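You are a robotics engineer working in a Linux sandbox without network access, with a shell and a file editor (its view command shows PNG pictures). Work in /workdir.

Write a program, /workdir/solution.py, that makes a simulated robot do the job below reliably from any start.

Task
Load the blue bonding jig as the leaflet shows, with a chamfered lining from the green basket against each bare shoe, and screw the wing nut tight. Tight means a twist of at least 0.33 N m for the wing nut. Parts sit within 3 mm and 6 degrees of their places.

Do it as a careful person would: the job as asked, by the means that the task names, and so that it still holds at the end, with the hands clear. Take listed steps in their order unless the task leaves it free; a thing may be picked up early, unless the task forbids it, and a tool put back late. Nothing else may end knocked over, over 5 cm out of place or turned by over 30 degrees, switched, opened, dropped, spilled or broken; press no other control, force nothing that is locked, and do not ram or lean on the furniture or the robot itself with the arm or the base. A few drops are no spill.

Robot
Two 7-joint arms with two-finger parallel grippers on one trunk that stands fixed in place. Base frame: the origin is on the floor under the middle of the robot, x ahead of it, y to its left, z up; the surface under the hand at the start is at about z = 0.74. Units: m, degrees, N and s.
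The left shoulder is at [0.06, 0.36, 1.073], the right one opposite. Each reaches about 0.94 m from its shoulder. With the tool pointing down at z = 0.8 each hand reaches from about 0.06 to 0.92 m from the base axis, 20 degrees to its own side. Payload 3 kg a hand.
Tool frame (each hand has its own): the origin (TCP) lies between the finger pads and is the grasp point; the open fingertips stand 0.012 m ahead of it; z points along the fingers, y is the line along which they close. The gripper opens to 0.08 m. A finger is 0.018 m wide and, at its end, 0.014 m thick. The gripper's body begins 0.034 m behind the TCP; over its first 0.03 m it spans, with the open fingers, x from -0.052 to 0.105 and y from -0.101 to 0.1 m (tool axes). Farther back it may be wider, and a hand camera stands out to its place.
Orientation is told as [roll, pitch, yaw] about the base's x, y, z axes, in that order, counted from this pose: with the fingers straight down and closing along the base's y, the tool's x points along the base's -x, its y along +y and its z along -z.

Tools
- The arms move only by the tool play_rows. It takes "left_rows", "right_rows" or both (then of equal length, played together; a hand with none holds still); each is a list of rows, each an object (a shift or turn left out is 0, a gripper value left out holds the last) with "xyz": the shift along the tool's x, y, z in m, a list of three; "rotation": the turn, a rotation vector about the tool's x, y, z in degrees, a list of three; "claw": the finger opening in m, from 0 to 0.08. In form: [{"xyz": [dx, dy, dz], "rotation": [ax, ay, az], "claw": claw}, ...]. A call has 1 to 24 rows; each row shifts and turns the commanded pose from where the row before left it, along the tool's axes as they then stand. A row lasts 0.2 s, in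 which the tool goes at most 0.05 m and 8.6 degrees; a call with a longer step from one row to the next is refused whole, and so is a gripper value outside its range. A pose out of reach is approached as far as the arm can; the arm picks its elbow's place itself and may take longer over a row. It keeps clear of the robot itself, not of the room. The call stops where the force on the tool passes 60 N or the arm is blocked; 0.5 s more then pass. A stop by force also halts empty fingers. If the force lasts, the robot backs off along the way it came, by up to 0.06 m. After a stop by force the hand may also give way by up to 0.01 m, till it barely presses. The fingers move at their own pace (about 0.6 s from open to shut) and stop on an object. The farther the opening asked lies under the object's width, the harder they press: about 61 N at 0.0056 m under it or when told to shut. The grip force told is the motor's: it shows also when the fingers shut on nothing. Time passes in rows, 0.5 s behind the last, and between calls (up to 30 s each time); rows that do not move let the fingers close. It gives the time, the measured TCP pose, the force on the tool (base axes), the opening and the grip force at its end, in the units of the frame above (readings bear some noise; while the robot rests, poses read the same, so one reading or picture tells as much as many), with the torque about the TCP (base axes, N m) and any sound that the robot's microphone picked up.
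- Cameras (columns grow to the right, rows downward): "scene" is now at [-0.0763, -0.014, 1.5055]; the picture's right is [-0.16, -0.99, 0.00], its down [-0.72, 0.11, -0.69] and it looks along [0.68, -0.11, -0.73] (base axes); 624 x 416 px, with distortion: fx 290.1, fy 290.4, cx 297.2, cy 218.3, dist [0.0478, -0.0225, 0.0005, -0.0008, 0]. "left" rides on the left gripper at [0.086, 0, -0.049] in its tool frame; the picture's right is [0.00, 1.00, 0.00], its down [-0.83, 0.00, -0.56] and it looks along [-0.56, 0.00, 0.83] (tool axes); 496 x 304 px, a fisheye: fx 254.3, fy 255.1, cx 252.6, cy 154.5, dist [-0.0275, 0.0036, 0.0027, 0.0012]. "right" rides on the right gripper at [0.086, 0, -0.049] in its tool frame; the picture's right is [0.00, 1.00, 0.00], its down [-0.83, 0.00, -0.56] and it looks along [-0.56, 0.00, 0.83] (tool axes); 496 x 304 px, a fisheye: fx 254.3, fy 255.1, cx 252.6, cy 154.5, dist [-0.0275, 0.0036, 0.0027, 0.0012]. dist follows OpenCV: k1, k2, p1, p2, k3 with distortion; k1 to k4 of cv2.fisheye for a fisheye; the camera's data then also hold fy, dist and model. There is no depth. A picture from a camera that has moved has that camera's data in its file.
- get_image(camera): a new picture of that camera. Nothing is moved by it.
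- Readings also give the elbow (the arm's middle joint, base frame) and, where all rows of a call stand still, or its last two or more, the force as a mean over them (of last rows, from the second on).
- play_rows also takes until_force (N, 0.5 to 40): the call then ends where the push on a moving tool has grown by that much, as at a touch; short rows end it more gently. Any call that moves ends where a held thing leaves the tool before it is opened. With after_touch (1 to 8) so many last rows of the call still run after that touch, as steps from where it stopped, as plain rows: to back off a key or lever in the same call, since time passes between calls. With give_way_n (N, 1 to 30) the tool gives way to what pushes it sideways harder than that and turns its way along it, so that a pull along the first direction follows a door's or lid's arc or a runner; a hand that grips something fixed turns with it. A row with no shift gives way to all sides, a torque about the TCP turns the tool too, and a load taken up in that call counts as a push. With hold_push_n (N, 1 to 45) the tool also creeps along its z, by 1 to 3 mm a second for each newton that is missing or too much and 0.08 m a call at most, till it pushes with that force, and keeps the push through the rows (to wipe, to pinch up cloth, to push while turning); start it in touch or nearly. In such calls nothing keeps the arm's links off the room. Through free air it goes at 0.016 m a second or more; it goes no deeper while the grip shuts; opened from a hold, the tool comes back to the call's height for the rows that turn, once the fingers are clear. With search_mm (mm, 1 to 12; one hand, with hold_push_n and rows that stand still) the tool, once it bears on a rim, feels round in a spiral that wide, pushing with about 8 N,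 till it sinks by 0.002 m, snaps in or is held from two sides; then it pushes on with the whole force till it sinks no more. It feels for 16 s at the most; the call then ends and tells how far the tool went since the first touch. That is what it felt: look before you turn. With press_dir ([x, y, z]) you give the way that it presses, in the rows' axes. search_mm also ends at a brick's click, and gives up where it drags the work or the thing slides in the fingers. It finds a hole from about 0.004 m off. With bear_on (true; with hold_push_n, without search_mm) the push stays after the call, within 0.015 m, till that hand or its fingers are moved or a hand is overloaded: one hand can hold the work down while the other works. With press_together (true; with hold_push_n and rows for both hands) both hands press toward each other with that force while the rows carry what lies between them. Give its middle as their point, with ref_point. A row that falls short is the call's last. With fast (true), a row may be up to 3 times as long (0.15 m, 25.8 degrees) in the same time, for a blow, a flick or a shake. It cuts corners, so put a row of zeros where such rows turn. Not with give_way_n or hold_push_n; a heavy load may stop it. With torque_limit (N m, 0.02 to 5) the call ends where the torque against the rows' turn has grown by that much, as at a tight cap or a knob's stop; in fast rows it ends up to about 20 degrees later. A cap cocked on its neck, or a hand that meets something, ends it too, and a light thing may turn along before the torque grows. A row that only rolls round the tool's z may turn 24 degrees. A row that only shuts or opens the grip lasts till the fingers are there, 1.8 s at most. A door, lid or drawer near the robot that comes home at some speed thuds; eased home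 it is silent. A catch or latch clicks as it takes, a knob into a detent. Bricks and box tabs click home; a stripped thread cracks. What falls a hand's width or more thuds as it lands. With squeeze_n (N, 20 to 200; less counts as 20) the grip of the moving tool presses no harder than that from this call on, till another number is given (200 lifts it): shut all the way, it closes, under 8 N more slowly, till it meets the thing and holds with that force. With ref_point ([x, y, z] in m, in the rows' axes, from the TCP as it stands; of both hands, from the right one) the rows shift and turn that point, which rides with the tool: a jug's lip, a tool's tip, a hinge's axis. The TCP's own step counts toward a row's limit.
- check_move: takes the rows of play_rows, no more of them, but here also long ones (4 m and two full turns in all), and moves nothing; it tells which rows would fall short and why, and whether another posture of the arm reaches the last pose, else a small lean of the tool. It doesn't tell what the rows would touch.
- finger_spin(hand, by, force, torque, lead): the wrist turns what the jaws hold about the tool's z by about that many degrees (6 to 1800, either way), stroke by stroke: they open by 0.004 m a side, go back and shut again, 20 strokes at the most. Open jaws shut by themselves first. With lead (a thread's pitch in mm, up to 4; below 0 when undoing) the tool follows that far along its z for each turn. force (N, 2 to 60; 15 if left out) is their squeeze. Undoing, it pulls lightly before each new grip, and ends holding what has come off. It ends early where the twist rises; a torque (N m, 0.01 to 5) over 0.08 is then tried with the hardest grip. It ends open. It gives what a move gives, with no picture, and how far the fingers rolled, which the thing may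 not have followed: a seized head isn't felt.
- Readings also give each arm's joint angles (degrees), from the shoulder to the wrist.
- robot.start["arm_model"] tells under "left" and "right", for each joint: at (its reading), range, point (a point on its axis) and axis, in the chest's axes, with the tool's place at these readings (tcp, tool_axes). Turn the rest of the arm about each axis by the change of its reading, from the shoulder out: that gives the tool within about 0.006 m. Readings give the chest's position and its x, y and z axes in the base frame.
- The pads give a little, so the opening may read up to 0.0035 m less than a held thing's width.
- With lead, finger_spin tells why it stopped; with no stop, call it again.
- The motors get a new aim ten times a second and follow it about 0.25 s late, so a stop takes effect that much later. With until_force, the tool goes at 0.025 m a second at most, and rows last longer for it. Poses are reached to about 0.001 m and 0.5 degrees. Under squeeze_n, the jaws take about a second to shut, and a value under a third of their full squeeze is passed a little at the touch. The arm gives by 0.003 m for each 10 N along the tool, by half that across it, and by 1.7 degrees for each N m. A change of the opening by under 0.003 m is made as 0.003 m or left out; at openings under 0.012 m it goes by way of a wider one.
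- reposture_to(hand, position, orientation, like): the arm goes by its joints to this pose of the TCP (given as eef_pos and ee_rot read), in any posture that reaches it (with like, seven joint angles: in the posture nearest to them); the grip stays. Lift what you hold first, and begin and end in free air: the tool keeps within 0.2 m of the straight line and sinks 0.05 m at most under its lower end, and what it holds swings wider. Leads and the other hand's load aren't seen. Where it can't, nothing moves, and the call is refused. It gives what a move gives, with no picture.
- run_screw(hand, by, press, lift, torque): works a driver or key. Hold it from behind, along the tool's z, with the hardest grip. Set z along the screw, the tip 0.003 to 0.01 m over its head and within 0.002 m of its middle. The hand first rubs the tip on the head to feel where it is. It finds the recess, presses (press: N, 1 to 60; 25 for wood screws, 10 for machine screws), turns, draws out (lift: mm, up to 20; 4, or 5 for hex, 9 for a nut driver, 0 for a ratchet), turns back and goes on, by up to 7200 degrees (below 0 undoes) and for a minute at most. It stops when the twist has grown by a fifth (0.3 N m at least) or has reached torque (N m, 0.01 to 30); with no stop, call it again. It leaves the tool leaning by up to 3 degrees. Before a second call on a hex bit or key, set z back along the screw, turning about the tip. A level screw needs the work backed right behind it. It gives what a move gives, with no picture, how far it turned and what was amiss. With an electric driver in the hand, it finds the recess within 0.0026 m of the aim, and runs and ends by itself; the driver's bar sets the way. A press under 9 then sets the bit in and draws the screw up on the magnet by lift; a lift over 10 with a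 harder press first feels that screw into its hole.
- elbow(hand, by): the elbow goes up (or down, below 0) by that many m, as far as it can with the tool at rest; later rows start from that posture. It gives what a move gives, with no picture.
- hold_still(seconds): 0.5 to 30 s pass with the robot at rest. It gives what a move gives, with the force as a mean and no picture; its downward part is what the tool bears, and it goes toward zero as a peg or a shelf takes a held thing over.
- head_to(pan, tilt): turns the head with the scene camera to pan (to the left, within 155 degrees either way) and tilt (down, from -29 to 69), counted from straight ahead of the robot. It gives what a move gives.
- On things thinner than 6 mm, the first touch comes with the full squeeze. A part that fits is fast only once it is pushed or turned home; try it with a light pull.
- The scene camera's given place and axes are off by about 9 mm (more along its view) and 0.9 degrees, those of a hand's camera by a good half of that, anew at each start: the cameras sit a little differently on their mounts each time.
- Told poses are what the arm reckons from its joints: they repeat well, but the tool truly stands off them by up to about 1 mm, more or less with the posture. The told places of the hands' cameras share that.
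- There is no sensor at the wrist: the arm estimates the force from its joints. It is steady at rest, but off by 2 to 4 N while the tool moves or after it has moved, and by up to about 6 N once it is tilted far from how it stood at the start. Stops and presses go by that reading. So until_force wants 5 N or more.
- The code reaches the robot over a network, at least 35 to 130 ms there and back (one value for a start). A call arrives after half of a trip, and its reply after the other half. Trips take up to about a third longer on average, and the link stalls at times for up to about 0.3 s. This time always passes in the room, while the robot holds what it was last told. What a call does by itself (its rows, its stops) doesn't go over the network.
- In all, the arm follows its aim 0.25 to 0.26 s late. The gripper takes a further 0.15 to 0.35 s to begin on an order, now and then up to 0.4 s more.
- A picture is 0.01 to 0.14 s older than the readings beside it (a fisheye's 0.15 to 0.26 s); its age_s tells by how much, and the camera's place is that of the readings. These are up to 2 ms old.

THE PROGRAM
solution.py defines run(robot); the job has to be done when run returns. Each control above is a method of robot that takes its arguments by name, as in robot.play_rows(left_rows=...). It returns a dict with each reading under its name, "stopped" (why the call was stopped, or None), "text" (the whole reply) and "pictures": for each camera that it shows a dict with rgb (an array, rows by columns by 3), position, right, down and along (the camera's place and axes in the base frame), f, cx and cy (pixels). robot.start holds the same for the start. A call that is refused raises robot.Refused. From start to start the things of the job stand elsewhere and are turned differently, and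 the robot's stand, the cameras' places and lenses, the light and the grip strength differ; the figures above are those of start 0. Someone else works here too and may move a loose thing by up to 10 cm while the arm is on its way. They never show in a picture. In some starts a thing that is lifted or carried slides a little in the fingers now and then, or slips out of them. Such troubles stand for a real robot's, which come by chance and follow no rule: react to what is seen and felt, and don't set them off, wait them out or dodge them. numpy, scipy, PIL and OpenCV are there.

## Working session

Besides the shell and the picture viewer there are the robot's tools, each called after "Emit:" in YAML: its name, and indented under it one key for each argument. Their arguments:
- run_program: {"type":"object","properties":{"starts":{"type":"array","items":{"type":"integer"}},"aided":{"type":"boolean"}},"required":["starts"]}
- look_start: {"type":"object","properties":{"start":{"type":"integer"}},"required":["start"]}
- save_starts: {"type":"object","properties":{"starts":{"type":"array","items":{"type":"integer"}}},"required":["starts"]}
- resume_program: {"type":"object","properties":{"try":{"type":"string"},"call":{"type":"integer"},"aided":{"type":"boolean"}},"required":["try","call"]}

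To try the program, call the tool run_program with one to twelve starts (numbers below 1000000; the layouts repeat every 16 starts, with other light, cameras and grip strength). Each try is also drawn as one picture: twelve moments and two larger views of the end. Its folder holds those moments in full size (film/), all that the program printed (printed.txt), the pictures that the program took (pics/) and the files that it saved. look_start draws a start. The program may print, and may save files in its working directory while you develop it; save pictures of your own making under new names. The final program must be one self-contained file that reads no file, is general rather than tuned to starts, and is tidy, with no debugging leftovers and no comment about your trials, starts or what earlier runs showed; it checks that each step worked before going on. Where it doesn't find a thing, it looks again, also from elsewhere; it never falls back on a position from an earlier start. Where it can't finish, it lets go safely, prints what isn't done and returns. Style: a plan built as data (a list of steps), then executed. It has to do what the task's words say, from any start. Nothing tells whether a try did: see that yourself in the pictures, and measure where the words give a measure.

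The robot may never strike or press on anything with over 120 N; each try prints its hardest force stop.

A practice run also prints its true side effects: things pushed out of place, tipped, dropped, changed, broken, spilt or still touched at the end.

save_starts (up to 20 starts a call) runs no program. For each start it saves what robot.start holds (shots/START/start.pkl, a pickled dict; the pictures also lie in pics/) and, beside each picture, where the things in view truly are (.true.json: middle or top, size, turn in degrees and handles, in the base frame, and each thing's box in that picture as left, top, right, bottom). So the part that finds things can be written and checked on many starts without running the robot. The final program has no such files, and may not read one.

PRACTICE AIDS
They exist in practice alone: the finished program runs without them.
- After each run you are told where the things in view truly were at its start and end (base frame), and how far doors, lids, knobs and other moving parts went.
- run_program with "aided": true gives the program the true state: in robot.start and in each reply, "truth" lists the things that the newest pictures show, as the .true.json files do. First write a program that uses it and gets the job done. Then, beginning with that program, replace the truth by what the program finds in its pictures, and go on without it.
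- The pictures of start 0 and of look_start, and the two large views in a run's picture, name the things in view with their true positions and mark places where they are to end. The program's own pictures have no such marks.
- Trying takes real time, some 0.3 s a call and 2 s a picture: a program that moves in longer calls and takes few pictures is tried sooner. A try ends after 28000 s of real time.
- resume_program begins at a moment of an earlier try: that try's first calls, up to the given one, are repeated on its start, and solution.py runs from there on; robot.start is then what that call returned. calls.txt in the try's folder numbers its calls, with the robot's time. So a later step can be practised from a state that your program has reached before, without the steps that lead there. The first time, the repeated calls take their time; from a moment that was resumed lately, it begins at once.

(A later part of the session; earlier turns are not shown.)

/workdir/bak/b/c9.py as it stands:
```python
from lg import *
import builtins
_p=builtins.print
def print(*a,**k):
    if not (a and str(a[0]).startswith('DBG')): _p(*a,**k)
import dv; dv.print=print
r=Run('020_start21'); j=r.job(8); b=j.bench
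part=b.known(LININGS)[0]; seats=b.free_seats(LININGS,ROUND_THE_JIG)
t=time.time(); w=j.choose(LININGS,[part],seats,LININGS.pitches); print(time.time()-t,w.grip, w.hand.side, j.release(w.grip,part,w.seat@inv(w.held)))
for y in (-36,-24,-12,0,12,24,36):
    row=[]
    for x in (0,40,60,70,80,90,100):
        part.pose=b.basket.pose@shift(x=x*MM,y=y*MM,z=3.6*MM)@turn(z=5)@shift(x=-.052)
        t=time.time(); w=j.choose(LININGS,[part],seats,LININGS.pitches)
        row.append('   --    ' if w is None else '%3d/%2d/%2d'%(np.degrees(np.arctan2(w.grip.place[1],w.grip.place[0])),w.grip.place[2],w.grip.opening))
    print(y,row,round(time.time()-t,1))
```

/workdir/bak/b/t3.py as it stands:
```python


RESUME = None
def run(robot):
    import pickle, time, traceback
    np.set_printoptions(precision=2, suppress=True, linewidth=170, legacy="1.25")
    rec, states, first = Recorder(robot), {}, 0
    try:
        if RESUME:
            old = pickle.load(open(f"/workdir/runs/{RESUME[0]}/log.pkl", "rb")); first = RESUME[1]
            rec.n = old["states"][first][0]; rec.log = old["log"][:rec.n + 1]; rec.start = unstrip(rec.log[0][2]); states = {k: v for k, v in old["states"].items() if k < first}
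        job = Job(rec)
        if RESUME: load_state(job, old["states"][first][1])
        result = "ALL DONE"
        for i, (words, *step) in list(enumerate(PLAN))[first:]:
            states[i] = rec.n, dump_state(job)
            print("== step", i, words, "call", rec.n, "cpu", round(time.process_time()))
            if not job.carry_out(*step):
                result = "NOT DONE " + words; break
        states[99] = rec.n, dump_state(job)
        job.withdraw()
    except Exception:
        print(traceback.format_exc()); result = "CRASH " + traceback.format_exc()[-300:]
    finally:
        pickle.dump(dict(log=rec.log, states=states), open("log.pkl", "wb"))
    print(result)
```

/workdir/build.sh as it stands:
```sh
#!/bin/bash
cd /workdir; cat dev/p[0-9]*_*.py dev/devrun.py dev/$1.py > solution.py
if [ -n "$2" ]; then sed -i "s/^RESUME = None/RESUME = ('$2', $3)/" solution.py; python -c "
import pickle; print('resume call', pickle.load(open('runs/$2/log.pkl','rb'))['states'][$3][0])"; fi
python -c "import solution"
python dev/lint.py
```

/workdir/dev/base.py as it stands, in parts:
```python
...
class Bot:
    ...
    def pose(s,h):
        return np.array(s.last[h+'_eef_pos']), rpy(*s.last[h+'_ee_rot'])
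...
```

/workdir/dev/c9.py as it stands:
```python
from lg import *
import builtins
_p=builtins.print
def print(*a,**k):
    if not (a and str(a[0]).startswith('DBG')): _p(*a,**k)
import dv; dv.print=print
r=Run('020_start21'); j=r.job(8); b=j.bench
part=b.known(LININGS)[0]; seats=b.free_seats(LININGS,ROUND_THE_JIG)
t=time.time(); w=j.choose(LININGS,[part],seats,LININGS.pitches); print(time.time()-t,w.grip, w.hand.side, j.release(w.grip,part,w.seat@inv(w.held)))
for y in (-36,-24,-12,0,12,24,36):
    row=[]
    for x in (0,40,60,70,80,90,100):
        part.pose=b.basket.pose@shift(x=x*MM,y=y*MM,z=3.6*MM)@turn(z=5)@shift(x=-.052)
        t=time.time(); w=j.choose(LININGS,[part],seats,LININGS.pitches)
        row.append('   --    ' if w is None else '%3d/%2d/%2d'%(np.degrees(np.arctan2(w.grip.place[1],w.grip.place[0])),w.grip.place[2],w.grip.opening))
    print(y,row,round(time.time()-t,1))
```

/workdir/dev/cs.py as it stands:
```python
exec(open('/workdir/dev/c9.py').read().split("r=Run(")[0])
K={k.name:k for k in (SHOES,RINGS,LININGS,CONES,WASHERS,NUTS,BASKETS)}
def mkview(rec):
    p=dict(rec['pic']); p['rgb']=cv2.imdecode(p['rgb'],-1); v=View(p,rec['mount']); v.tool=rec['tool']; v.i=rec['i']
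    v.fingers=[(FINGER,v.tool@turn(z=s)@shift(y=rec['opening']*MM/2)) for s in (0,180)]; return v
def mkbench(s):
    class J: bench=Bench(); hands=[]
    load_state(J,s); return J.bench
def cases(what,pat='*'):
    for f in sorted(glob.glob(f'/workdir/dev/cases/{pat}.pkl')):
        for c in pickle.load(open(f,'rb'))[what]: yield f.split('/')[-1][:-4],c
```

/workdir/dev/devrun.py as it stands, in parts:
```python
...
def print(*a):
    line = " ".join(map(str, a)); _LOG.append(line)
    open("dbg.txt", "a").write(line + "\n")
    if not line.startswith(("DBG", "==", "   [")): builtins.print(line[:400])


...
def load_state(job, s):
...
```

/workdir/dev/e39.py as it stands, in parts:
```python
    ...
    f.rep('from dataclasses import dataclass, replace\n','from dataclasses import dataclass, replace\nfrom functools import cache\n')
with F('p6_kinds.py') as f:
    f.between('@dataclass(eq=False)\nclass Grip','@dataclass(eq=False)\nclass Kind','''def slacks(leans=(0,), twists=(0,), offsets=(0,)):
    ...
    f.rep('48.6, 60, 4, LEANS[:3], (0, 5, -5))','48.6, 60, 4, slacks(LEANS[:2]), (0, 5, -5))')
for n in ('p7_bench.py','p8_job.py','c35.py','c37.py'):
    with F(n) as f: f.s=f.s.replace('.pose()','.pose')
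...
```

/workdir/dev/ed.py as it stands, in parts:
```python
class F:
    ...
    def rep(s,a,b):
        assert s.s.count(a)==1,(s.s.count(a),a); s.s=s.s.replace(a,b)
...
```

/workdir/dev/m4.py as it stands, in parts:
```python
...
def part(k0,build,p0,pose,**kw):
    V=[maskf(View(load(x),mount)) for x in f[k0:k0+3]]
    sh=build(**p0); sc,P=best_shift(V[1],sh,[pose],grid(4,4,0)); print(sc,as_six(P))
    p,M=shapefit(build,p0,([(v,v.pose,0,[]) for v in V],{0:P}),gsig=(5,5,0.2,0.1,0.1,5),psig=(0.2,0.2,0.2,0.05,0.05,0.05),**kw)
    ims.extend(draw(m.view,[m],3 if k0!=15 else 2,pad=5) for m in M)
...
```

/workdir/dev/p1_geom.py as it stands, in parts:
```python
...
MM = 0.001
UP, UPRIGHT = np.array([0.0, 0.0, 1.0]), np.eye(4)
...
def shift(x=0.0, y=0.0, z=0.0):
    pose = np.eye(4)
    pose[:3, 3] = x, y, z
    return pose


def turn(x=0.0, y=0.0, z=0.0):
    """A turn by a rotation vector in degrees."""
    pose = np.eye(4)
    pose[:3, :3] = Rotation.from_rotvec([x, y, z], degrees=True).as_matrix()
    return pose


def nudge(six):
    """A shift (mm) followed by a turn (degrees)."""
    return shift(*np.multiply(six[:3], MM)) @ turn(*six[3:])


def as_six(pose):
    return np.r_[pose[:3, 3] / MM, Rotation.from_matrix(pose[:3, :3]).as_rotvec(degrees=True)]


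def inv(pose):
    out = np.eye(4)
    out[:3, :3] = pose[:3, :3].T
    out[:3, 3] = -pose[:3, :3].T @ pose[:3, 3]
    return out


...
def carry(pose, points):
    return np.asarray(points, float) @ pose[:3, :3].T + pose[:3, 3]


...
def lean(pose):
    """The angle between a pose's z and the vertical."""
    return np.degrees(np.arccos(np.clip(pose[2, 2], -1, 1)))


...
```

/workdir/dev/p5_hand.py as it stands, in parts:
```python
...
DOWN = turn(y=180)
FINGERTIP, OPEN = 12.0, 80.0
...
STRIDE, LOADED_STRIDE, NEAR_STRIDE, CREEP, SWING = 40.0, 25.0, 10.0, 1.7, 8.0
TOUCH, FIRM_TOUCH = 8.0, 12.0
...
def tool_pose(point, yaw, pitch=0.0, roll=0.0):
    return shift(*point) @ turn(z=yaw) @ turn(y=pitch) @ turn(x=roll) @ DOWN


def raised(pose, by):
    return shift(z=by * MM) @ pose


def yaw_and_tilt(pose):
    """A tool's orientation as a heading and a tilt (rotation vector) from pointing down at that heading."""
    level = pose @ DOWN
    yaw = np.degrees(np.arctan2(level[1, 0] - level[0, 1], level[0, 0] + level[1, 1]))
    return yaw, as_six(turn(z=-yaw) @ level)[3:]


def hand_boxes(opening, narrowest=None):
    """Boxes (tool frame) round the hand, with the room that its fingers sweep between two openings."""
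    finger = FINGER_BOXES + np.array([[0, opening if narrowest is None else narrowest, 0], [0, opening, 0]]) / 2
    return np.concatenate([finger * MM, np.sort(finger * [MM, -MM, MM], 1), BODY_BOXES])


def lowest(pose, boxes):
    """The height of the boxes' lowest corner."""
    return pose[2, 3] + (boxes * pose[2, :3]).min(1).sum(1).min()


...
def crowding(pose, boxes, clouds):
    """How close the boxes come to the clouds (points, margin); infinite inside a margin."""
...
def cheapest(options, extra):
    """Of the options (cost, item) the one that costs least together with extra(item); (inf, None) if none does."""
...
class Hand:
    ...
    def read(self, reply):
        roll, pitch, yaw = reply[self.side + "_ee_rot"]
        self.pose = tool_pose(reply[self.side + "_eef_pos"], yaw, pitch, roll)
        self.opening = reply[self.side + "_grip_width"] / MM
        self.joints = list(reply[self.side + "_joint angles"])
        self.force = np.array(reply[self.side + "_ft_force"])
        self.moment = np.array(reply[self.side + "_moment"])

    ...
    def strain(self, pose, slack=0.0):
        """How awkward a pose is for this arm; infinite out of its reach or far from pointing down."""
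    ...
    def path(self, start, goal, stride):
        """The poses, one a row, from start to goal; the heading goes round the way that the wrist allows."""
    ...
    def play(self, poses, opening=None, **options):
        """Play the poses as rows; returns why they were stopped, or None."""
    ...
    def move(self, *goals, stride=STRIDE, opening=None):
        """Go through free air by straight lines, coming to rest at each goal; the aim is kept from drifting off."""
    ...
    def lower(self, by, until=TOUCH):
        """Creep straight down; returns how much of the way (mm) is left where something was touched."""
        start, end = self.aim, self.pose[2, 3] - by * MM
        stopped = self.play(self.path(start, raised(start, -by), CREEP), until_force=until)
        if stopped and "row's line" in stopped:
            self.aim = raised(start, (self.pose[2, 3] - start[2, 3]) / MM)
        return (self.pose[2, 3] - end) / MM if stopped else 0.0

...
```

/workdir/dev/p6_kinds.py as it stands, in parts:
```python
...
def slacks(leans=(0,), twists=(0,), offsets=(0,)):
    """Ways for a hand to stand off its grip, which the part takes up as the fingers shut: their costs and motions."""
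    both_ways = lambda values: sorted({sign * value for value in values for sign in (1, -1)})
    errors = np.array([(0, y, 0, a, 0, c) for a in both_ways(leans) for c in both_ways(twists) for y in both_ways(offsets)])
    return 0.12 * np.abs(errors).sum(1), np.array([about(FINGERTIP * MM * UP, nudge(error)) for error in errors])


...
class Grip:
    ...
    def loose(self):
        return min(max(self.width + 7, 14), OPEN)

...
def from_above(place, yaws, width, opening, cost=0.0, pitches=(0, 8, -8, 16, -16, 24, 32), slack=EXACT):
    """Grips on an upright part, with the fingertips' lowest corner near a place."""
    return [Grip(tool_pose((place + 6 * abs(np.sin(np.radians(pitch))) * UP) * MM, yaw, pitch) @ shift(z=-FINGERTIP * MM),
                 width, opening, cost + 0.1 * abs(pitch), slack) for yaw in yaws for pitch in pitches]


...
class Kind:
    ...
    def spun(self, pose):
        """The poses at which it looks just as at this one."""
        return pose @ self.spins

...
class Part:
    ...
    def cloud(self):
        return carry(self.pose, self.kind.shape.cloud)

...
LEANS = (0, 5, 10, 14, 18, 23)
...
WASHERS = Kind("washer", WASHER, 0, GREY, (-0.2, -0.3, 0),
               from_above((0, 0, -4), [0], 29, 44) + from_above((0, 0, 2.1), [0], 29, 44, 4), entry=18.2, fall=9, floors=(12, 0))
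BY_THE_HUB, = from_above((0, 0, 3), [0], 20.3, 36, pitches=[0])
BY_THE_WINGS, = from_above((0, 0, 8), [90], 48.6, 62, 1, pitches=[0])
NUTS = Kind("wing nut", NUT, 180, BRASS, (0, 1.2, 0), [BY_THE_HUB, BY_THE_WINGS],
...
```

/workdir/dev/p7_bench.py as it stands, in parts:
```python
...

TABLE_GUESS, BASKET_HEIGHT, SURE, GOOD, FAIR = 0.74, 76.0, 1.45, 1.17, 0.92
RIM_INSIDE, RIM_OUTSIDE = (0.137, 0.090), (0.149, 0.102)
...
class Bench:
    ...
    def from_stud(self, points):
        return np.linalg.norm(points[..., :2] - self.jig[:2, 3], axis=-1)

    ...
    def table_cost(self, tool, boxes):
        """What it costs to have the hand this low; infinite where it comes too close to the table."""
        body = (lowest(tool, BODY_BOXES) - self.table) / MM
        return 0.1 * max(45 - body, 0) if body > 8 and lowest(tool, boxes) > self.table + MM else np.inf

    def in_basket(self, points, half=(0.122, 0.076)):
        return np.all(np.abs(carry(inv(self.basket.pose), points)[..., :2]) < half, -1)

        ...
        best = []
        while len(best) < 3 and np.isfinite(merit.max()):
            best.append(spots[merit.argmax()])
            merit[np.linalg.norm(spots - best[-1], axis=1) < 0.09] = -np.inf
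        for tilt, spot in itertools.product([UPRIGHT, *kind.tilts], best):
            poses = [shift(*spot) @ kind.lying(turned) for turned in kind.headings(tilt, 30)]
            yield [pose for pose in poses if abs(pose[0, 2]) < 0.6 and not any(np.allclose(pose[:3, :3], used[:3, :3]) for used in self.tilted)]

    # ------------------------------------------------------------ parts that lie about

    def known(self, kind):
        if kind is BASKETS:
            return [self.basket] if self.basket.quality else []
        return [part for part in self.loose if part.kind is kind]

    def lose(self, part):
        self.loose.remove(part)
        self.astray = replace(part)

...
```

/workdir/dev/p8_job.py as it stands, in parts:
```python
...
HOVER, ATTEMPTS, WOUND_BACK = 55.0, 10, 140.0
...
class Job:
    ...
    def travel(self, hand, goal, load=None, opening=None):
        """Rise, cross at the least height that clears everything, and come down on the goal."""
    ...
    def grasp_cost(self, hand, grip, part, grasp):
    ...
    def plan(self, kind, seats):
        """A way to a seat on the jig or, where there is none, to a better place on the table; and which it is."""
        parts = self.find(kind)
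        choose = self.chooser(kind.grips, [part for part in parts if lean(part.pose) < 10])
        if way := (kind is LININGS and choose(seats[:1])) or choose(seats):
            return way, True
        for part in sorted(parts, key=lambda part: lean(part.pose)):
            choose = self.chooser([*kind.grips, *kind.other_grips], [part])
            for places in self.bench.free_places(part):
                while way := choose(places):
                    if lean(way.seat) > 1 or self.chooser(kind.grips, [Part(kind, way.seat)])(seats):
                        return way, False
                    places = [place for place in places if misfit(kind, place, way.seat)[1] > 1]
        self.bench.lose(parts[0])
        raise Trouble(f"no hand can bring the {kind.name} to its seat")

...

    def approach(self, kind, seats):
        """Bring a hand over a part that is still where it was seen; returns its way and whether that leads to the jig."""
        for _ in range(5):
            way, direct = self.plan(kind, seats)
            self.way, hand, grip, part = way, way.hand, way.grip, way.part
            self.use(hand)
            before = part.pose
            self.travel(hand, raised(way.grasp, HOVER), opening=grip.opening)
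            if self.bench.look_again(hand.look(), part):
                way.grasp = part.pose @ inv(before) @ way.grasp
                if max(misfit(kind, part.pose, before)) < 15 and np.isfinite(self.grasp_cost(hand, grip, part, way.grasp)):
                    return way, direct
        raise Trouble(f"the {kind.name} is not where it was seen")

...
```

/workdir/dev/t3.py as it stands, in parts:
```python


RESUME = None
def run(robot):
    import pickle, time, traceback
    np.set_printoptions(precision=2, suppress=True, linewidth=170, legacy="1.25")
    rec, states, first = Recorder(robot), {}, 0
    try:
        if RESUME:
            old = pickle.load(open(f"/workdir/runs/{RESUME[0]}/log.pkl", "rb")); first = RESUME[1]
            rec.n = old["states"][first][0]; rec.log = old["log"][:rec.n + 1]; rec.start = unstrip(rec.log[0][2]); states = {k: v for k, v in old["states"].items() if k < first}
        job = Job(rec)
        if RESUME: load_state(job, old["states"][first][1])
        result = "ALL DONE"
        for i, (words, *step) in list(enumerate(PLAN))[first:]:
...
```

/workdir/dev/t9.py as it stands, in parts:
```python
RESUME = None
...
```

View /workdir/v/a.png

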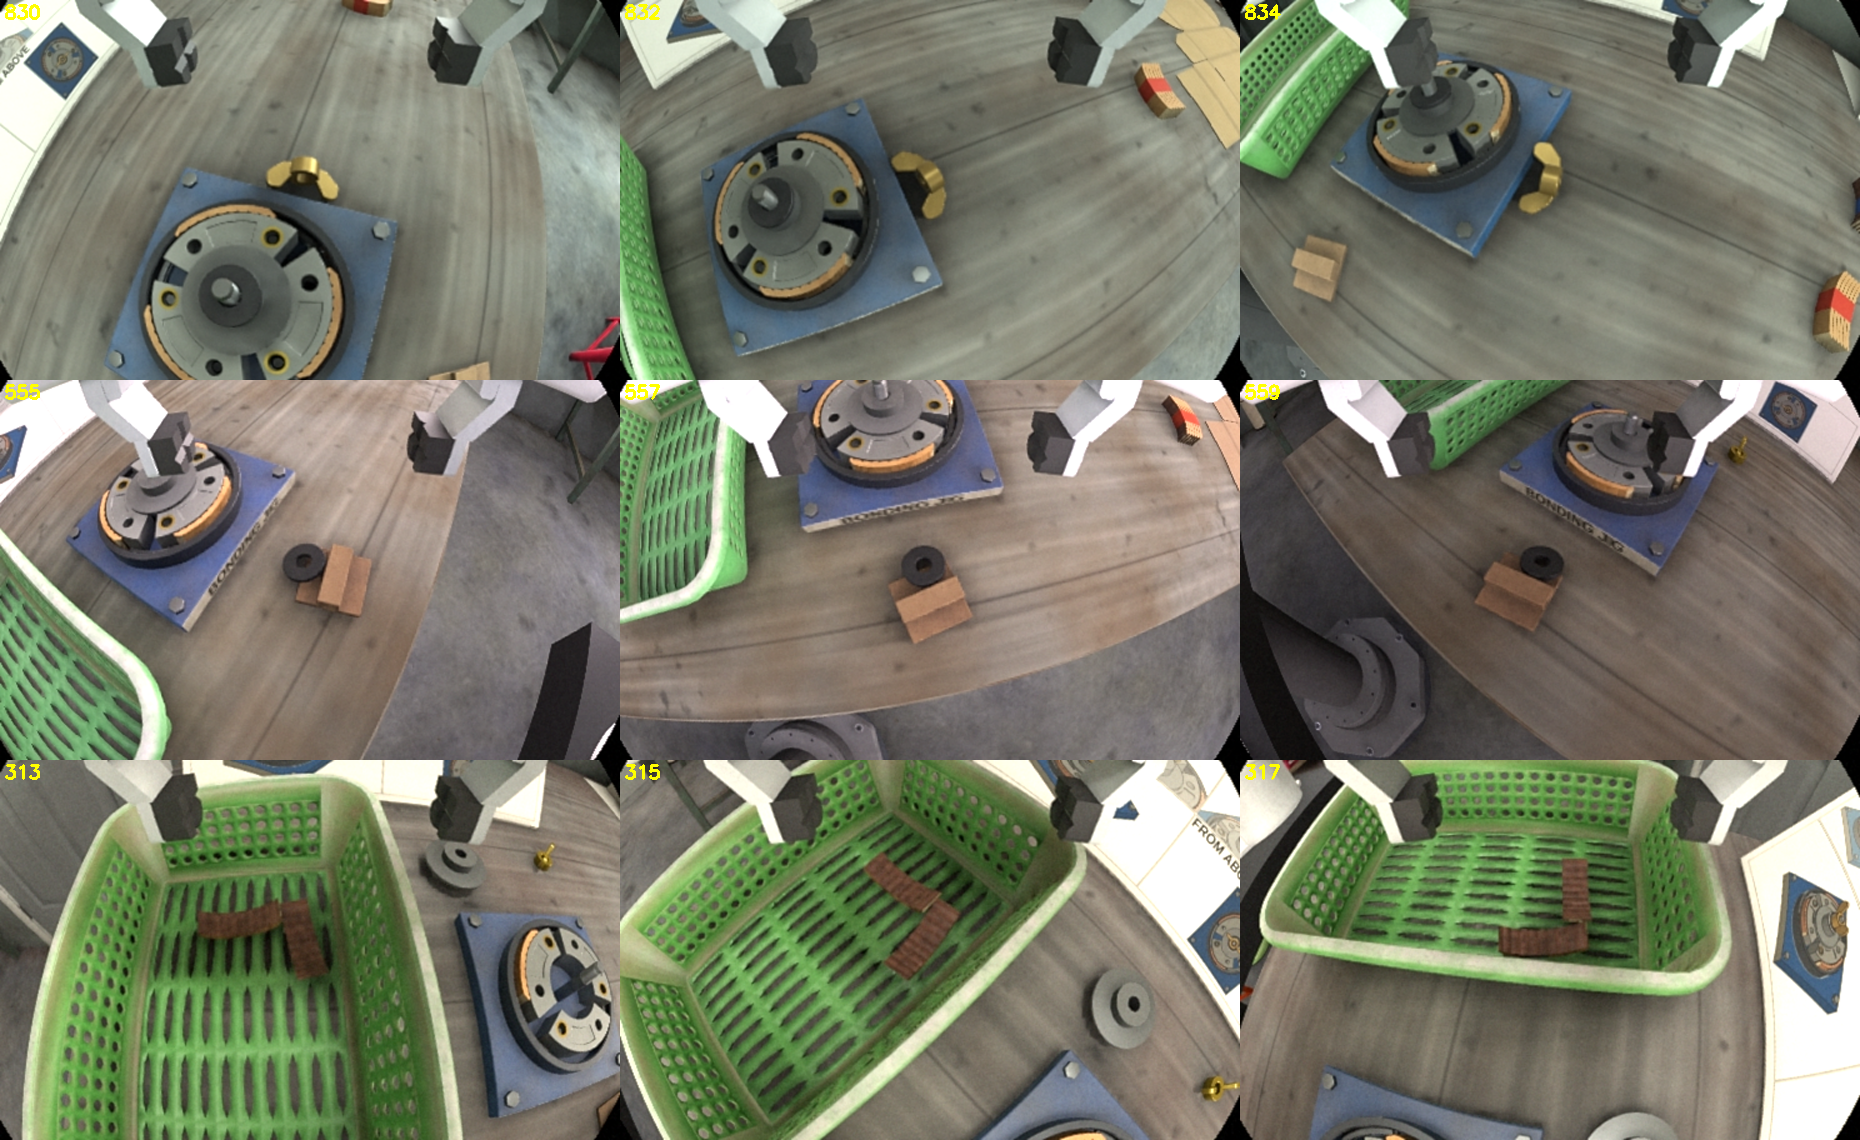

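```bash
cd /workdir; grep -v "^   \[" runs/032_start46/dbg.txt | tail -42 | cut -c1-170; echo; grep -v "^   \[" runs/032_start39/dbg.txt | tail -32 | cut -c1-170; cat dev/c37.py
```

```text
DBG seated lining 0.95 [-1.58 -1.6  -0.59 -0.72  0.71  0.93] 2.0200388556219986 1.3693226943567758
== step 7 stand the second lining between a shoe and the ring call 197 cpu 75
DBG choose 15.7 left [51.7   0.   12.25] 22 lean 0 0 22 12
DBG again lining 0.0 [ -0.58 -17.97  -0.06  -0.    -0.    -5.91]
DBG survey [0.5  0.22 0.74] [('washer', 1.72), ('wing nut', 1.87), ('spreader cone', 1.65), ('lining', 1.72)]
DBG fallen 1.74 [546. 189. 752.] 90; 1.00 [555. 199. 753.] 8; 0.96 [554. 198. 751.] 4;
DBG choose 12.1 right [49.86 16.93  9.6 ] 32 lean 90 90 17 15
DBG again lining 1.83 [ 0.63  0.39  2.38  0.97  1.51 -0.45]
DBG choose 15.7 right [48.89 17.18  9.6 ] 80.0 lean 91 90 15 15
DBG again lining 1.88 [ 0.12  0.54 -0.9   0.03 -1.11 -0.28]
DBG close 0.91 343 [ 0.04 -0.22 -0.29 -0.1  -0.05 -0.1 ]
DBG grasp off [ 0.2  -0.56 -0.57 -0.41 -0.11  0.02] 0.0
DBG width 10.7
Trouble: the grip missed the lining.
DBG survey [0.5  0.22 0.74] [('washer', 1.72), ('wing nut', 1.87), ('spreader cone', 1.65), ('lining', 1.72)]
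DBG fallen 1.83 [549. 177. 749.] 90; 1.81 [549. 177. 749.] 90; 1.47 [549. 178. 749.] 90;
Trouble: no hand can bring the lining to its seat.
DBG survey [0.5  0.22 0.74] [('washer', 1.72), ('wing nut', 1.87), ('spreader cone', 1.65), ('lining', 1.83)]
DBG fallen 1.72 [567. 221. 750.] 90; 1.26 [560. 183. 746.] 89!; 0.63 [551. 167. 771.] 2;
Trouble: no hand can bring the lining to its seat.
DBG survey [0.5  0.22 0.74] [('washer', 1.72), ('wing nut', 1.87), ('spreader cone', 1.65), ('lining', 1.72)]
DBG fallen 1.89 [549. 177. 750.] 91; 1.88 [549. 177. 750.] 89; 1.68 [549. 177. 750.] 90;
Trouble: no hand can bring the lining to its seat.
DBG survey [0.5  0.22 0.74] [('washer', 1.72), ('wing nut', 1.87), ('spreader cone', 1.65), ('lining', 1.89)]
DBG fallen 1.74 [567. 221. 749.] 91; 1.13 [570. 177. 752.] 87; 1.13 [547. 168. 768.] 3;
Trouble: no hand can bring the lining to its seat.
DBG survey [0.5  0.22 0.74] [('washer', 1.72), ('wing nut', 1.87), ('spreader cone', 1.65), ('lining', 1.74)]
DBG fallen 1.74 [549. 177. 749.] 90; 1.74 [549. 177. 749.] 90; 1.58 [548. 178. 749.] 89;
Trouble: no hand can bring the lining to its seat.
DBG survey [0.5  0.22 0.74] [('washer', 1.72), ('wing nut', 1.87), ('spreader cone', 1.65), ('lining', 1.74)]
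DBG fallen 1.78 [567. 221. 750.] 90; 1.20 [568. 179. 751.] 90; 1.18 [569. 179. 752.] 89;
Trouble: no hand can bring the lining to its seat.
DBG survey [0.5  0.22 0.74] [('washer', 1.72), ('wing nut', 1.87), ('spreader cone', 1.65), ('lining', 1.78)]
DBG fallen 1.82 [549. 177. 750.] 90; 1.81 [549. 177. 750.] 90; 1.54 [553. 178. 748.] 89;
Trouble: no hand can bring the lining to its seat.
DBG survey [0.5  0.22 0.74] [('washer', 1.72), ('wing nut', 1.87), ('spreader cone', 1.65), ('lining', 1.82)]
DBG fallen 1.75 [567. 221. 750.] 90; 1.74 [567. 221. 750.] 90; 1.15 [549. 169. 768.] 3;
Trouble: no hand can bring the lining to its seat.
DBG survey [0.5  0.22 0.74] [('washer', 1.72), ('wing nut', 1.87), ('spreader cone', 1.65), ('lining', 1.75)]
DBG fallen 1.79 [549. 177. 750.] 90; 1.79 [549. 177. 750.] 90; 1.49 [549. 177. 749.] 90;
Trouble: no hand can bring the lining to its seat.
NOT DONE stand the second lining between a shoe and the ring

DBG close 0.82 376 [-0.2  -0.06 -0.01 -0.   -0.    0.07]
DBG grasp off [ 0.06 -0.23 -0.47 -0.08  0.1  -0.04] 0.0
DBG width 3.2
DBG held 0.87 87 [ 0.17 -0.04  0.24  0.08  0.07 -0.05]
DBG held 0.75 80 [-1.78 -0.08  0.26  0.17  2.9   0.07]
DBG fallen 1.62 [ 750. -138.  743.] 1; 1.62 [ 750. -138.  743.] 1; 1.18 [ 750. -138.  743.] 1;
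DBG choose 1.1 right [0. 0. 3.] 36 lean 0 0 0 0
DBG again wing nut 1.65 [ 0.26  0.23  0.02  0.   -0.   -0.15]
DBG close 0.78 397 [-0.46 -0.03 -0.04  0.   -0.    0.48]
DBG grasp off [-0.04  0.05  0.25  0.2  -0.3  -0.1 ] 0.0
DBG width 20.0
DBG DROP wing nut at [  -4.69 -131.93   69.74] lean 13
Trouble: the wing nut slipped from the fingers.
DBG fallen 1.69 [706. -85. 743.] 93; 1.63 [706. -85. 742.] 93; 1.27 [705. -84. 745.] 88;
Trouble: no hand can bring the wing nut to its seat.
DBG fallen 1.61 [705. -85. 743.] 93; 1.61 [705. -84. 743.] 93; 1.38 [705. -84. 743.] 90;
Trouble: no hand can bring the wing nut to its seat.
DBG fallen 1.63 [705. -84. 743.] 92; 1.55 [705. -84. 742.] 91; 1.33 [705. -83. 743.] 90;
Trouble: no hand can bring the wing nut to its seat.
DBG fallen 1.61 [705. -84. 742.] 93; 1.57 [705. -84. 742.] 91; 1.35 [705. -84. 742.] 89;
Trouble: no hand can bring the wing nut to its seat.
DBG fallen 1.69 [706. -85. 742.] 93; 1.69 [706. -85. 742.] 94; 1.44 [705. -85. 743.] 90;
Trouble: no hand can bring the wing nut to its seat.
DBG fallen 1.65 [705. -85. 743.] 92; 1.60 [705. -85. 743.] 92; 1.37 [705. -84. 744.] 90;
Trouble: no hand can bring the wing nut to its seat.
DBG fallen 1.65 [705. -85. 742.] 94; 1.60 [705. -85. 742.] 92; 1.48 [705. -85. 743.] 89;
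Trouble: no hand can bring the wing nut to its seat.
DBG fallen 1.63 [705. -85. 742.] 94; 1.57 [705. -85. 742.] 91; 1.36 [705. -84. 742.] 89;
Trouble: no hand can bring the wing nut to its seat.
DBG fallen 1.67 [705. -85. 742.] 93; 1.61 [705. -85. 742.] 91; 1.47 [705. -84. 743.] 90;
Trouble: no hand can bring the wing nut to its seat.
NOT DONE start the wing nut on its thread
# offline righting chains
exec(open('cs.py').read())
r=Run(sys.argv[1]); rng=np.random.default_rng(1)
def settle(k,seat):
    R=seat.copy(); R[:3,3]=0; up=R[2,:3]; at=carry(seat,k.shape.middle)
    if k is NUTS: n=np.array([0,0,1.]) if lean(seat)<50 else np.array([0,np.sign(up[1])*np.sin(np.radians(125)),np.cos(np.radians(125))])
    elif k is CONES: n=np.array([0,0,1. if lean(seat)<99 else -1])
    elif k is LININGS: n=np.array([0,0,1.]) if lean(seat)<30 else np.array([-1. if up[0]<0.2 else 1,0,0])
    Q=np.eye(4); Q[:3,:3]=Rotation.align_vectors([up],[n])[0].as_matrix()
    return at,R@Q
for kind,step,rests in ((NUTS,11,NUTS.rests[:2]),(LININGS,8,LININGS.rests),(CONES,9,CONES.rests)):
  for ri,rest in enumerate(rests):
    for yaw in rng.uniform(0,360,2):
        j=r.job(step); b=j.bench; p=b.known(kind)[0]; at,R=p.middle,turn(z=yaw)@rest; out=[]; t=time.time()
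        seats=b.free_seats(kind,PLAN[step][3])
        for n in range(10):
            p.pose=shift(*at[:2],b.table+(3*MM if b.in_basket(at) else 0))@kind.lying(R); p.tumbled=lean(R)>1
            try: way,direct=j.plan(kind,seats)
            except Trouble as e: out.append('FAIL'); break
            if direct: out.append('direct'); break
            b.tilted+=[way.seat] if lean(way.seat)>1 else []
            out.append(f"{way.hand.side[0]}{way.grip.width} {lean(way.grasp@DOWN):.0f}/{lean(way.seat@way.grip.pose@DOWN):.0f} ->{lean(way.seat):.0f},{way.seat[2,0]:.1f} h{j.release(way.grip,p,way.seat@way.grip.pose)[1]:.0f}")
            at,R=settle(kind,way.seat); j.active=way.hand
        print(kind.name,ri,round(yaw),round(time.time()-t),'s',' | '.join(out),flush=True)
```

```bash
cd /workdir/dev; export OMP_NUM_THREADS=1 OPENBLAS_NUM_THREADS=1; cat > c41.py <<'E'
exec(open('cs.py').read())
for n,step in (('032_start39',11),('032_start41',10),('032_start46',7)):
    r=Run(n); j=r.job(99); b=j.bench; p=b.astray; b.loose.append(p); b.astray=None; k=p.kind
    print(n,k.name,as_six(inv(b.jig)@p.pose),p.pose[2,:3],(p.cloud[:,2].min()-b.table)/MM)
    t=time.time()
    for h in j.hands:
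        ok=[]
        for g in [*k.grips,*k.other_grips]:
            costs,motions=g.slack
            gr=[(h.strain(x)+c,x) for pose in k.spun(p.pose)@g.pose if pose[2,2]<0 for c,x in zip(costs,pose@motions)]
            c,x=cheapest(gr,lambda x:j.grasp_cost(h,g,p,x))
            if x is not None: ok.append((round(c,1),g.width,g.opening,round(lean(x@DOWN))))
        print(h.side,len(ok),sorted(ok)[:8],round(time.time()-t,1))
E
python c41.py; cat ed.py; cat t9.py
```

```text
032_start39 wing nut [  -6.68 -101.     -3.57  -31.44  122.87  119.63] [-0.32  0.95 -0.06] -1.031730228160388
right 0 [] 0.3
left 0 [] 0.5
032_start41 washer [-119.56   -5.95  -13.4     0.      0.     -4.56] [0. 0. 1.] 0.0
right 0 [] 0.3
left 0 [] 0.4
032_start46 lining [  81.24  239.56   42.94  123.48    9.15 -122.57] [-1.   -0.   -0.01] 1.995795590675975
right 0 [] 2.9
left 0 [] 7.1
class F:
    def __init__(s,n): s.n='/workdir/dev/'+n; s.s=open(s.n).read()
    def __enter__(s): return s
    def __exit__(s,t,*a):
        if t is None: open(s.n,'w').write(s.s)
    def rep(s,a,b):
        assert s.s.count(a)==1,(s.s.count(a),a); s.s=s.s.replace(a,b)
    def between(s,a,b,new):
        i=s.s.index(a); k=s.s.index(b,i) if b else len(s.s); s.s=s.s[:i]+new+s.s[k:]


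RESUME = None
DROPS = range(2, 10)
def run(robot):
    import pickle, time, traceback
    np.set_printoptions(precision=2, suppress=True, linewidth=170, legacy="1.25")
    rec, states, first = Recorder(robot), {}, 0
    try:
        if RESUME:
            old = pickle.load(open(f"/workdir/runs/{RESUME[0]}/log.pkl", "rb")); first = RESUME[1]
            rec.n = old["states"][first][0]; rec.log = old["log"][:rec.n + 1]; rec.start = unstrip(rec.log[0][2]); states = {k: v for k, v in old["states"].items() if k < first}
        job = Job(rec)
        if RESUME: load_state(job, old["states"][first][1])
        result = "ALL DONE"
        rng = np.random.default_rng(int(abs(robot.start["left_eef_pos"][0]) * 1e4 + robot.start["pictures"]["left"]["f"] * 100))
        plain, drops = job.carry_to, set()
        def carry_to(way, height):
            b, h = job.bench, way.hand
            if height != 30 and len(b.placed) not in drops and len(b.placed) in DROPS:
                drops.add(len(b.placed))
                real, got = h.move, []
                h.move = lambda *goals, **kw: got.extend(goals)
                load = carry(way.held, way.part.kind.shape.points)
                job.travel(h, raised(way.seat @ inv(way.held), height), load=load)
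                h.move = real
                poses = [h.aim]
                for g in got: poses += h.path(poses[-1], g, LOADED_STRIDE) + [g]
                h.play(poses[1:rng.integers(5, 9)])
                boxes = np.concatenate([hand_boxes(way.grip.loose, 0), [[load.min(0), load.max(0)]]])
                for _ in range(60):
                    x = rng.uniform(-1, 1, 3) * (12 if way.part.kind is RINGS else 50)
                    pose = h.aim @ nudge([*rng.uniform(-20, 20, 2), -10, *x])
                    if all(h.strain(p) < 2 and lowest(p, boxes) > b.table + 0.03 and np.isfinite(crowding(p, boxes, b.clouds(margin=5.0))) for p in h.path(h.aim, pose, 10)):
                        h.move(pose); break
                print("DBG DROP", way.part.kind.name, "at", as_six(inv(b.jig) @ h.aim)[:3], "lean", round(lean(h.aim @ way.held)))
                h.grip(way.grip.loose); h.move(raised(h.aim, 40)); h.grip(way.grip.width - 8)
                job.check_hold(way)
            plain(way, height)
        job.carry_to = carry_to
        for i, (words, *step) in list(enumerate(PLAN))[first:]:
            states[i] = rec.n, dump_state(job)
            print("== step", i, words, "call", rec.n, "cpu", round(time.process_time()))
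            if not job.carry_out(*step):
                result = "NOT DONE " + words; break
        states[99] = rec.n, dump_state(job)
        job.withdraw()
    except Exception:
        print(traceback.format_exc()); result = "CRASH " + traceback.format_exc()[-300:]
    finally:
        pickle.dump(dict(log=rec.log, states=states), open("log.pkl", "wb"))
    print(result)
```

```bash
cd /workdir/dev; mkdir -p ../bak/d; cp p*.py ../bak/d/; export OMP_NUM_THREADS=1 OPENBLAS_NUM_THREADS=1; cat > e1.py <<'E'
from ed import F
with F('p7_bench.py') as f:
    f.rep('''    # ------------------------------------------------------------ parts that lie about
''','''    def ways_out(self, part):
        """Pushes that give a part more room: for each its cost, a place behind the part for a fingertip, and the shift."""
        others, cloud = cKDTree(np.vstack([points for points, _ in self.clouds(without=part)])), part.cloud
        for angle in range(0, 360, 30):
            way = turn(z=angle)[:3, 0] * MM
            room = [others.query(cloud + 2 * MM * UP + by * way)[0].min() / MM for by in np.linspace(0, SHOVE, 5)]
            if min(room) > min(room[0], 3) - 1:
                ahead, aside, _ = carry(turn(z=-angle), cloud - part.middle).T / MM
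                behind = part.middle + (ahead[abs(aside) < 12].min() - 14) * way
                cost = 0.4 * max(45 - room[-1], 0) + 50 * self.from_stud(part.middle + SHOVE * way)
                for share in (0.35, 0.75):
                    yield cost + 8 * share, (*behind[:2], cloud[:, 2].min() + share * np.ptp(cloud[:, 2])), SHOVE * way

    # ------------------------------------------------------------ parts that lie about
''')
    f.rep("TABLE_GUESS, BASKET_HEIGHT, SURE, GOOD, FAIR = 0.74, 76.0, 1.45, 1.17, 0.92","TABLE_GUESS, BASKET_HEIGHT, SHOVE = 0.74, 76.0, 30.0\nSURE, GOOD, FAIR = 1.45, 1.17, 0.92")
with F('p8_job.py') as f:
    f.rep('''        self.bench.lose(parts[0])
        raise''','''        self.shove(parts[0])
        raise''')
    f.rep('''    def approach(self, kind, seats):''','''    def shove(self, part):
        """Push a part that no grip gets at towards more room, with the lower finger of an open, leaning hand."""
        bench, boxes, options = self.bench, hand_boxes(OPEN), []
        for (cost, behind, push), yaw, pitch, roll in itertools.product(
                bench.ways_out(part), range(0, 360, 30), (0, 15), (3, -3, 12, -12, 22, -22)):
            start = tool_pose(behind, yaw, pitch, roll) @ nudge([0, np.sign(roll) * (OPEN / 2 + 7), -FINGERTIP, 0, 0, 0])
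            start = shift(z=behind[2] - lowest(start, boxes)) @ start
            options += [(cost + 0.1 * (pitch + abs(roll)) + hand.strain(start) + 3 * (hand is not self.active), (hand, start, push))
                        for hand in self.hands]
        bench.lose(part)
        clouds = bench.clouds()

        def effort(option):
            hand, start, push = option
            poses = [raised(shift(*share * push) @ start, by) for share in (0, 0.5, 1) for by in (0, 25)]
            blocked = any(np.isinf(hand.strain(p, 8) + bench.table_cost(p, boxes)) or np.isinf(crowding(p, boxes, clouds)) for p in poses)
            return np.inf if blocked else crowding(start, boxes, [*clouds, (part.cloud, 1.0)])

        if option := cheapest(options, effort)[1]:
            hand, start, push = option
            print("DBG shove", hand.side, push / MM, as_six(start), yaw_and_tilt(start))
            self.use(hand)
            self.travel(hand, raised(start, 25), opening=OPEN)
            if hand.lower(25) < 1:
                hand.play(hand.path(hand.aim, shift(*push) @ hand.aim, 2 * CREEP), until_force=TOUCH)
                bench.astray.pose = shift(*push) @ part.pose
            hand.move(raised(hand.aim, HOVER), stride=NEAR_STRIDE)

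    def approach(self, kind, seats):''')
with F('p6_kinds.py') as f:
    f.rep('''from_above((0, 0, -4), [0], 29, 44) + from_above((0, 0, 2.1), [0], 29, 44, 4), entry=18.2, fall=9, floors=(12, 0))''',
 '''from_above((0, 0, -4), [0], 29, 44) + from_above((0, 0, 2.1), [0], 29, 44, 4),
               [grip for z in (2.1, 2.8, 3.5, 4.2) for grip in from_above((0, 0, z), [0], 29, 36, 3 * z, slack=slacks(LEANS[:3]))],
               entry=18.2, fall=9, floors=(12, 0))''')
E
python e1.py; cd ..; ./build.sh t3; cd dev; cat > c42.py <<'E'
exec(open('cs.py').read())
import builtins
for n,step in (('032_start39',11),('032_start41',10),('032_start46',7)):
  for which in range(2):
    r=Run(n); j=r.job(99); b=j.bench; p=b.astray; b.loose.append(p); b.astray=None; k=p.kind
    if which>=len(b.known(k)): continue
    p=b.known(k)[which]
    class Stop(Exception): pass
    def use(h):
        f=sys._getframe(1).f_locals; print(n,h.side,p.middle,f['push']/MM,yaw_and_tilt(f['start']),(lowest(f['start'],f['boxes'])-b.table)/MM); raise Stop
    j.use=use; t=time.time()
    try: j.shove(p); print(n,'none')
    except Stop: pass
    print(round(time.time()-t,1),'s', r.states[99][0])
E
python c42.py
```

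```text
unused {'WING'}
032_start39 right [ 0.71 -0.08  0.74] [ 25.98 -15.     0.  ] (np.float64(29.999999999999996), array([-3., -0.,  0.])) 14.805999367613065
1.4 s 834
032_start41 none
8.3 s 559
032_start46 right [0.55 0.18 0.75] [30.  0.  0.] (np.float64(89.99999999999999), array([12., -0., -0.])) 7.507657468668882
0.9 s 317
032_start46 right [0.57 0.22 0.75] [25.98 15.    0.  ] (np.float64(-119.60495381431116), array([-2.93, 15.01,  0.  ])) 6.634996779979141
1.2 s 317
```

```bash
cd /workdir/dev; export OMP_NUM_THREADS=1 OPENBLAS_NUM_THREADS=1; cat > e1.py <<'E'
from ed import F
with F('p7_bench.py') as f:
    f.rep("50 * self.from_stud(part.middle + SHOVE * way)","250 * np.linalg.norm((part.middle + SHOVE * way - inland)[:2])")
    f.rep('''        for angle in range(0, 360, 30):
            way = turn''','''        inland = self.basket.middle if self.in_basket(part.middle) else self.jig[:3, 3]
        for angle in range(0, 360, 30):
            way = turn''')
E
python e1.py; cd ..; ./build.sh t3; cd dev; python c42.py
```

```text
unused {'WING'}
032_start39 right [ 0.71 -0.08  0.74] [ 25.98 -15.     0.  ] (np.float64(29.999999999999996), array([-3., -0.,  0.])) 14.805999367613065
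1.6 s 834
032_start41 none
8.6 s 559
032_start46 right [0.55 0.18 0.75] [-30.   0.   0.] (np.float64(-149.99999999999997), array([22., -0., -0.])) 12.947726513968805
1.2 s 317
032_start46 right [0.57 0.22 0.75] [15.   25.98  0.  ] (np.float64(89.99999999999999), array([12., -0., -0.])) 11.936940996325696
2.0 s 317
```

```bash
cd /workdir/dev; python - <<'E'
from ed import F
for n in ('t3.py','t9.py'):
  with F(n) as f:
    f.rep('''        if RESUME: load_state(job, old["states"][first][1])
''','''        if RESUME: load_state(job, old["states"][first][1])
        if first == 99: first = max(states)
''')
E
cd ..; ./build.sh t3 032_start46 99
```

```text
resume call 317
unused {'WING'}
```

Emit:
resume_program:
  try: "032_start46"
  call: 317

```text
start 46: the program ran to its end; ended at 1472 s after 281 calls; force stops 0; side effects: none; picture: runs/033_start46/film.png
truly, at the start (base frame, m): clamp ring middle [0.592, -0.239, 0.749], turned -45.0 degrees; spreader cone middle [0.617, 0.044, 0.755], turned 65.0 degrees; chamfered lining middle [0.444, 0.215, 0.755], turned -5.0 degrees; bare clutch shoe middle [0.424, -0.167, 0.752], turned -89.0 degrees; chamfered lining middle [0.499, 0.226, 0.755], turned 2.0 degrees; bare clutch shoe middle [0.349, -0.213, 0.752], turned -1.0 degrees; chamfered lining middle [0.554, 0.217, 0.755], turned 9.0 degrees; bare clutch shoe middle [0.437, -0.274, 0.752], turned 135.0 degrees; thick washer middle [0.371, -0.075, 0.756], turned 96.0 degrees; wing nut middle [0.64, -0.086, 0.753], turned -50.0 degrees; green basket middle [0.5, 0.221, 0.78], turned 1.0 degrees; blue-taped bundle middle [0.591, -0.421, 0.752], turned -101.0 degrees; red-taped bundle middle [0.471, -0.367, 0.752], turned 77.0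 degrees; leaflet middle [0.811, 0.084, 0.874], turned -94.0 degrees; brown mailer left lid wing middle [0.602, -0.548, 0.743], turned to 0.0 degrees (shut 90.0, open 0.0); washer rest middle [0.371, -0.075, 0.748], turned -84.0 degrees
truly, at the end (base frame, m): clamp ring middle [0.489, -0.015, 0.763], turned -25.0 degrees; spreader cone middle [0.617, 0.044, 0.755], turned 65.0 degrees; chamfered lining middle [0.513, 0.025, 0.765], turned 59.0 degrees; bare clutch shoe middle [0.505, -0.043, 0.766], turned -61.0 degrees; chamfered lining middle [0.442, -0.015, 0.765], turned 178.0 degrees; bare clutch shoe middle [0.506, 0.013, 0.766], turned 58.0 degrees; chamfered lining middle [0.548, 0.236, 0.751], turned -162.0 degrees; bare clutch shoe middle [0.458, -0.014, 0.766], turned 178.0 degrees; thick washer middle [0.371, -0.075, 0.756], turned 96.0 degrees; wing nut middle [0.64, -0.086, 0.753], turned -50.0 degrees; brown mailer front wall middle [0.336, -0.651, 0.743], turned to 0.0 degrees (shut 90.0, open 0.0); brown mailer right front ear middle [0.335, -0.77, 0.743], turned to -0.0 degrees (shut 90.0, open 0.0); brown mailer middle [0.424, -0.653, 0.743], turned -91.0 degrees; brown mailer left front ear middle [0.34, -0.532, 0.743], turned to -0.0 degrees (shut 90.0, open 0.0); brown mailer right outer wall middle [0.421, -0.778, 0.743], turned to 0.0 degrees (shut 90.0, open 0.0); brown mailer left outer wall middle [0.426, -0.528, 0.743], turned to 0.0 degrees (shut 90.0, open 0.0)
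truly, parts that move: brown mailer left lid wing turns from 90 (shut) to 0 (open) degrees: 0 at the start, 0 to 0 on the way, 0 at the end; brown mailer front wall turns from 90 (shut) to 0 (open) degrees: 0 at the start, 0 to 0 on the way, 0 at the end; brown mailer left front ear turns from 90 (shut) to 0 (open) degrees: -0 at the start, -0 to -0 on the way, -0 at the end; brown mailer right outer wall turns from 90 (shut) to 0 (open) degrees: 0 at the start, 0 to 0 on the way, 0 at the end; brown mailer left outer wall turns from 90 (shut) to 0 (open) degrees: 0 at the start, 0 to 0 on the way, 0 at the end; brown mailer left wall top turns from 90 (shut) to 0 (open) degrees: 0 at the start, 0 to 0 on the way, 0 at the end; brown mailer left inner wall turns from 90 (shut) to 0 (open) degrees: 0 at the start, 0 to 0 on the way, 0 at the end; brown mailer left back ear turns from 90 (shut) to 0 (open) degrees: 0 at the start, 0 to 0 on the way, 0 at the end
Trouble: no hand can bring the lining to its seat.
Trouble: no hand can bring the lining to its seat.
Trouble: no hand can bring the lining to its seat.
Trouble: the grip missed the lining.
Trouble: the grip missed the lining.
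Trouble: no hand can bring the lining to its seat.
Trouble: the grip missed the lining.
Trouble: the grip missed the lining.
Trouble: the grip missed the lining.
Trouble: the left arm was held up: stopped in row 2 (left hand): the held thing left the tool; the commanded pose is now the measured one.
Trouble: the grip missed the lining.
Trouble: no hand can bring the lining to its seat.
NOT DONE stand the third lining between a shoe and the ring
```

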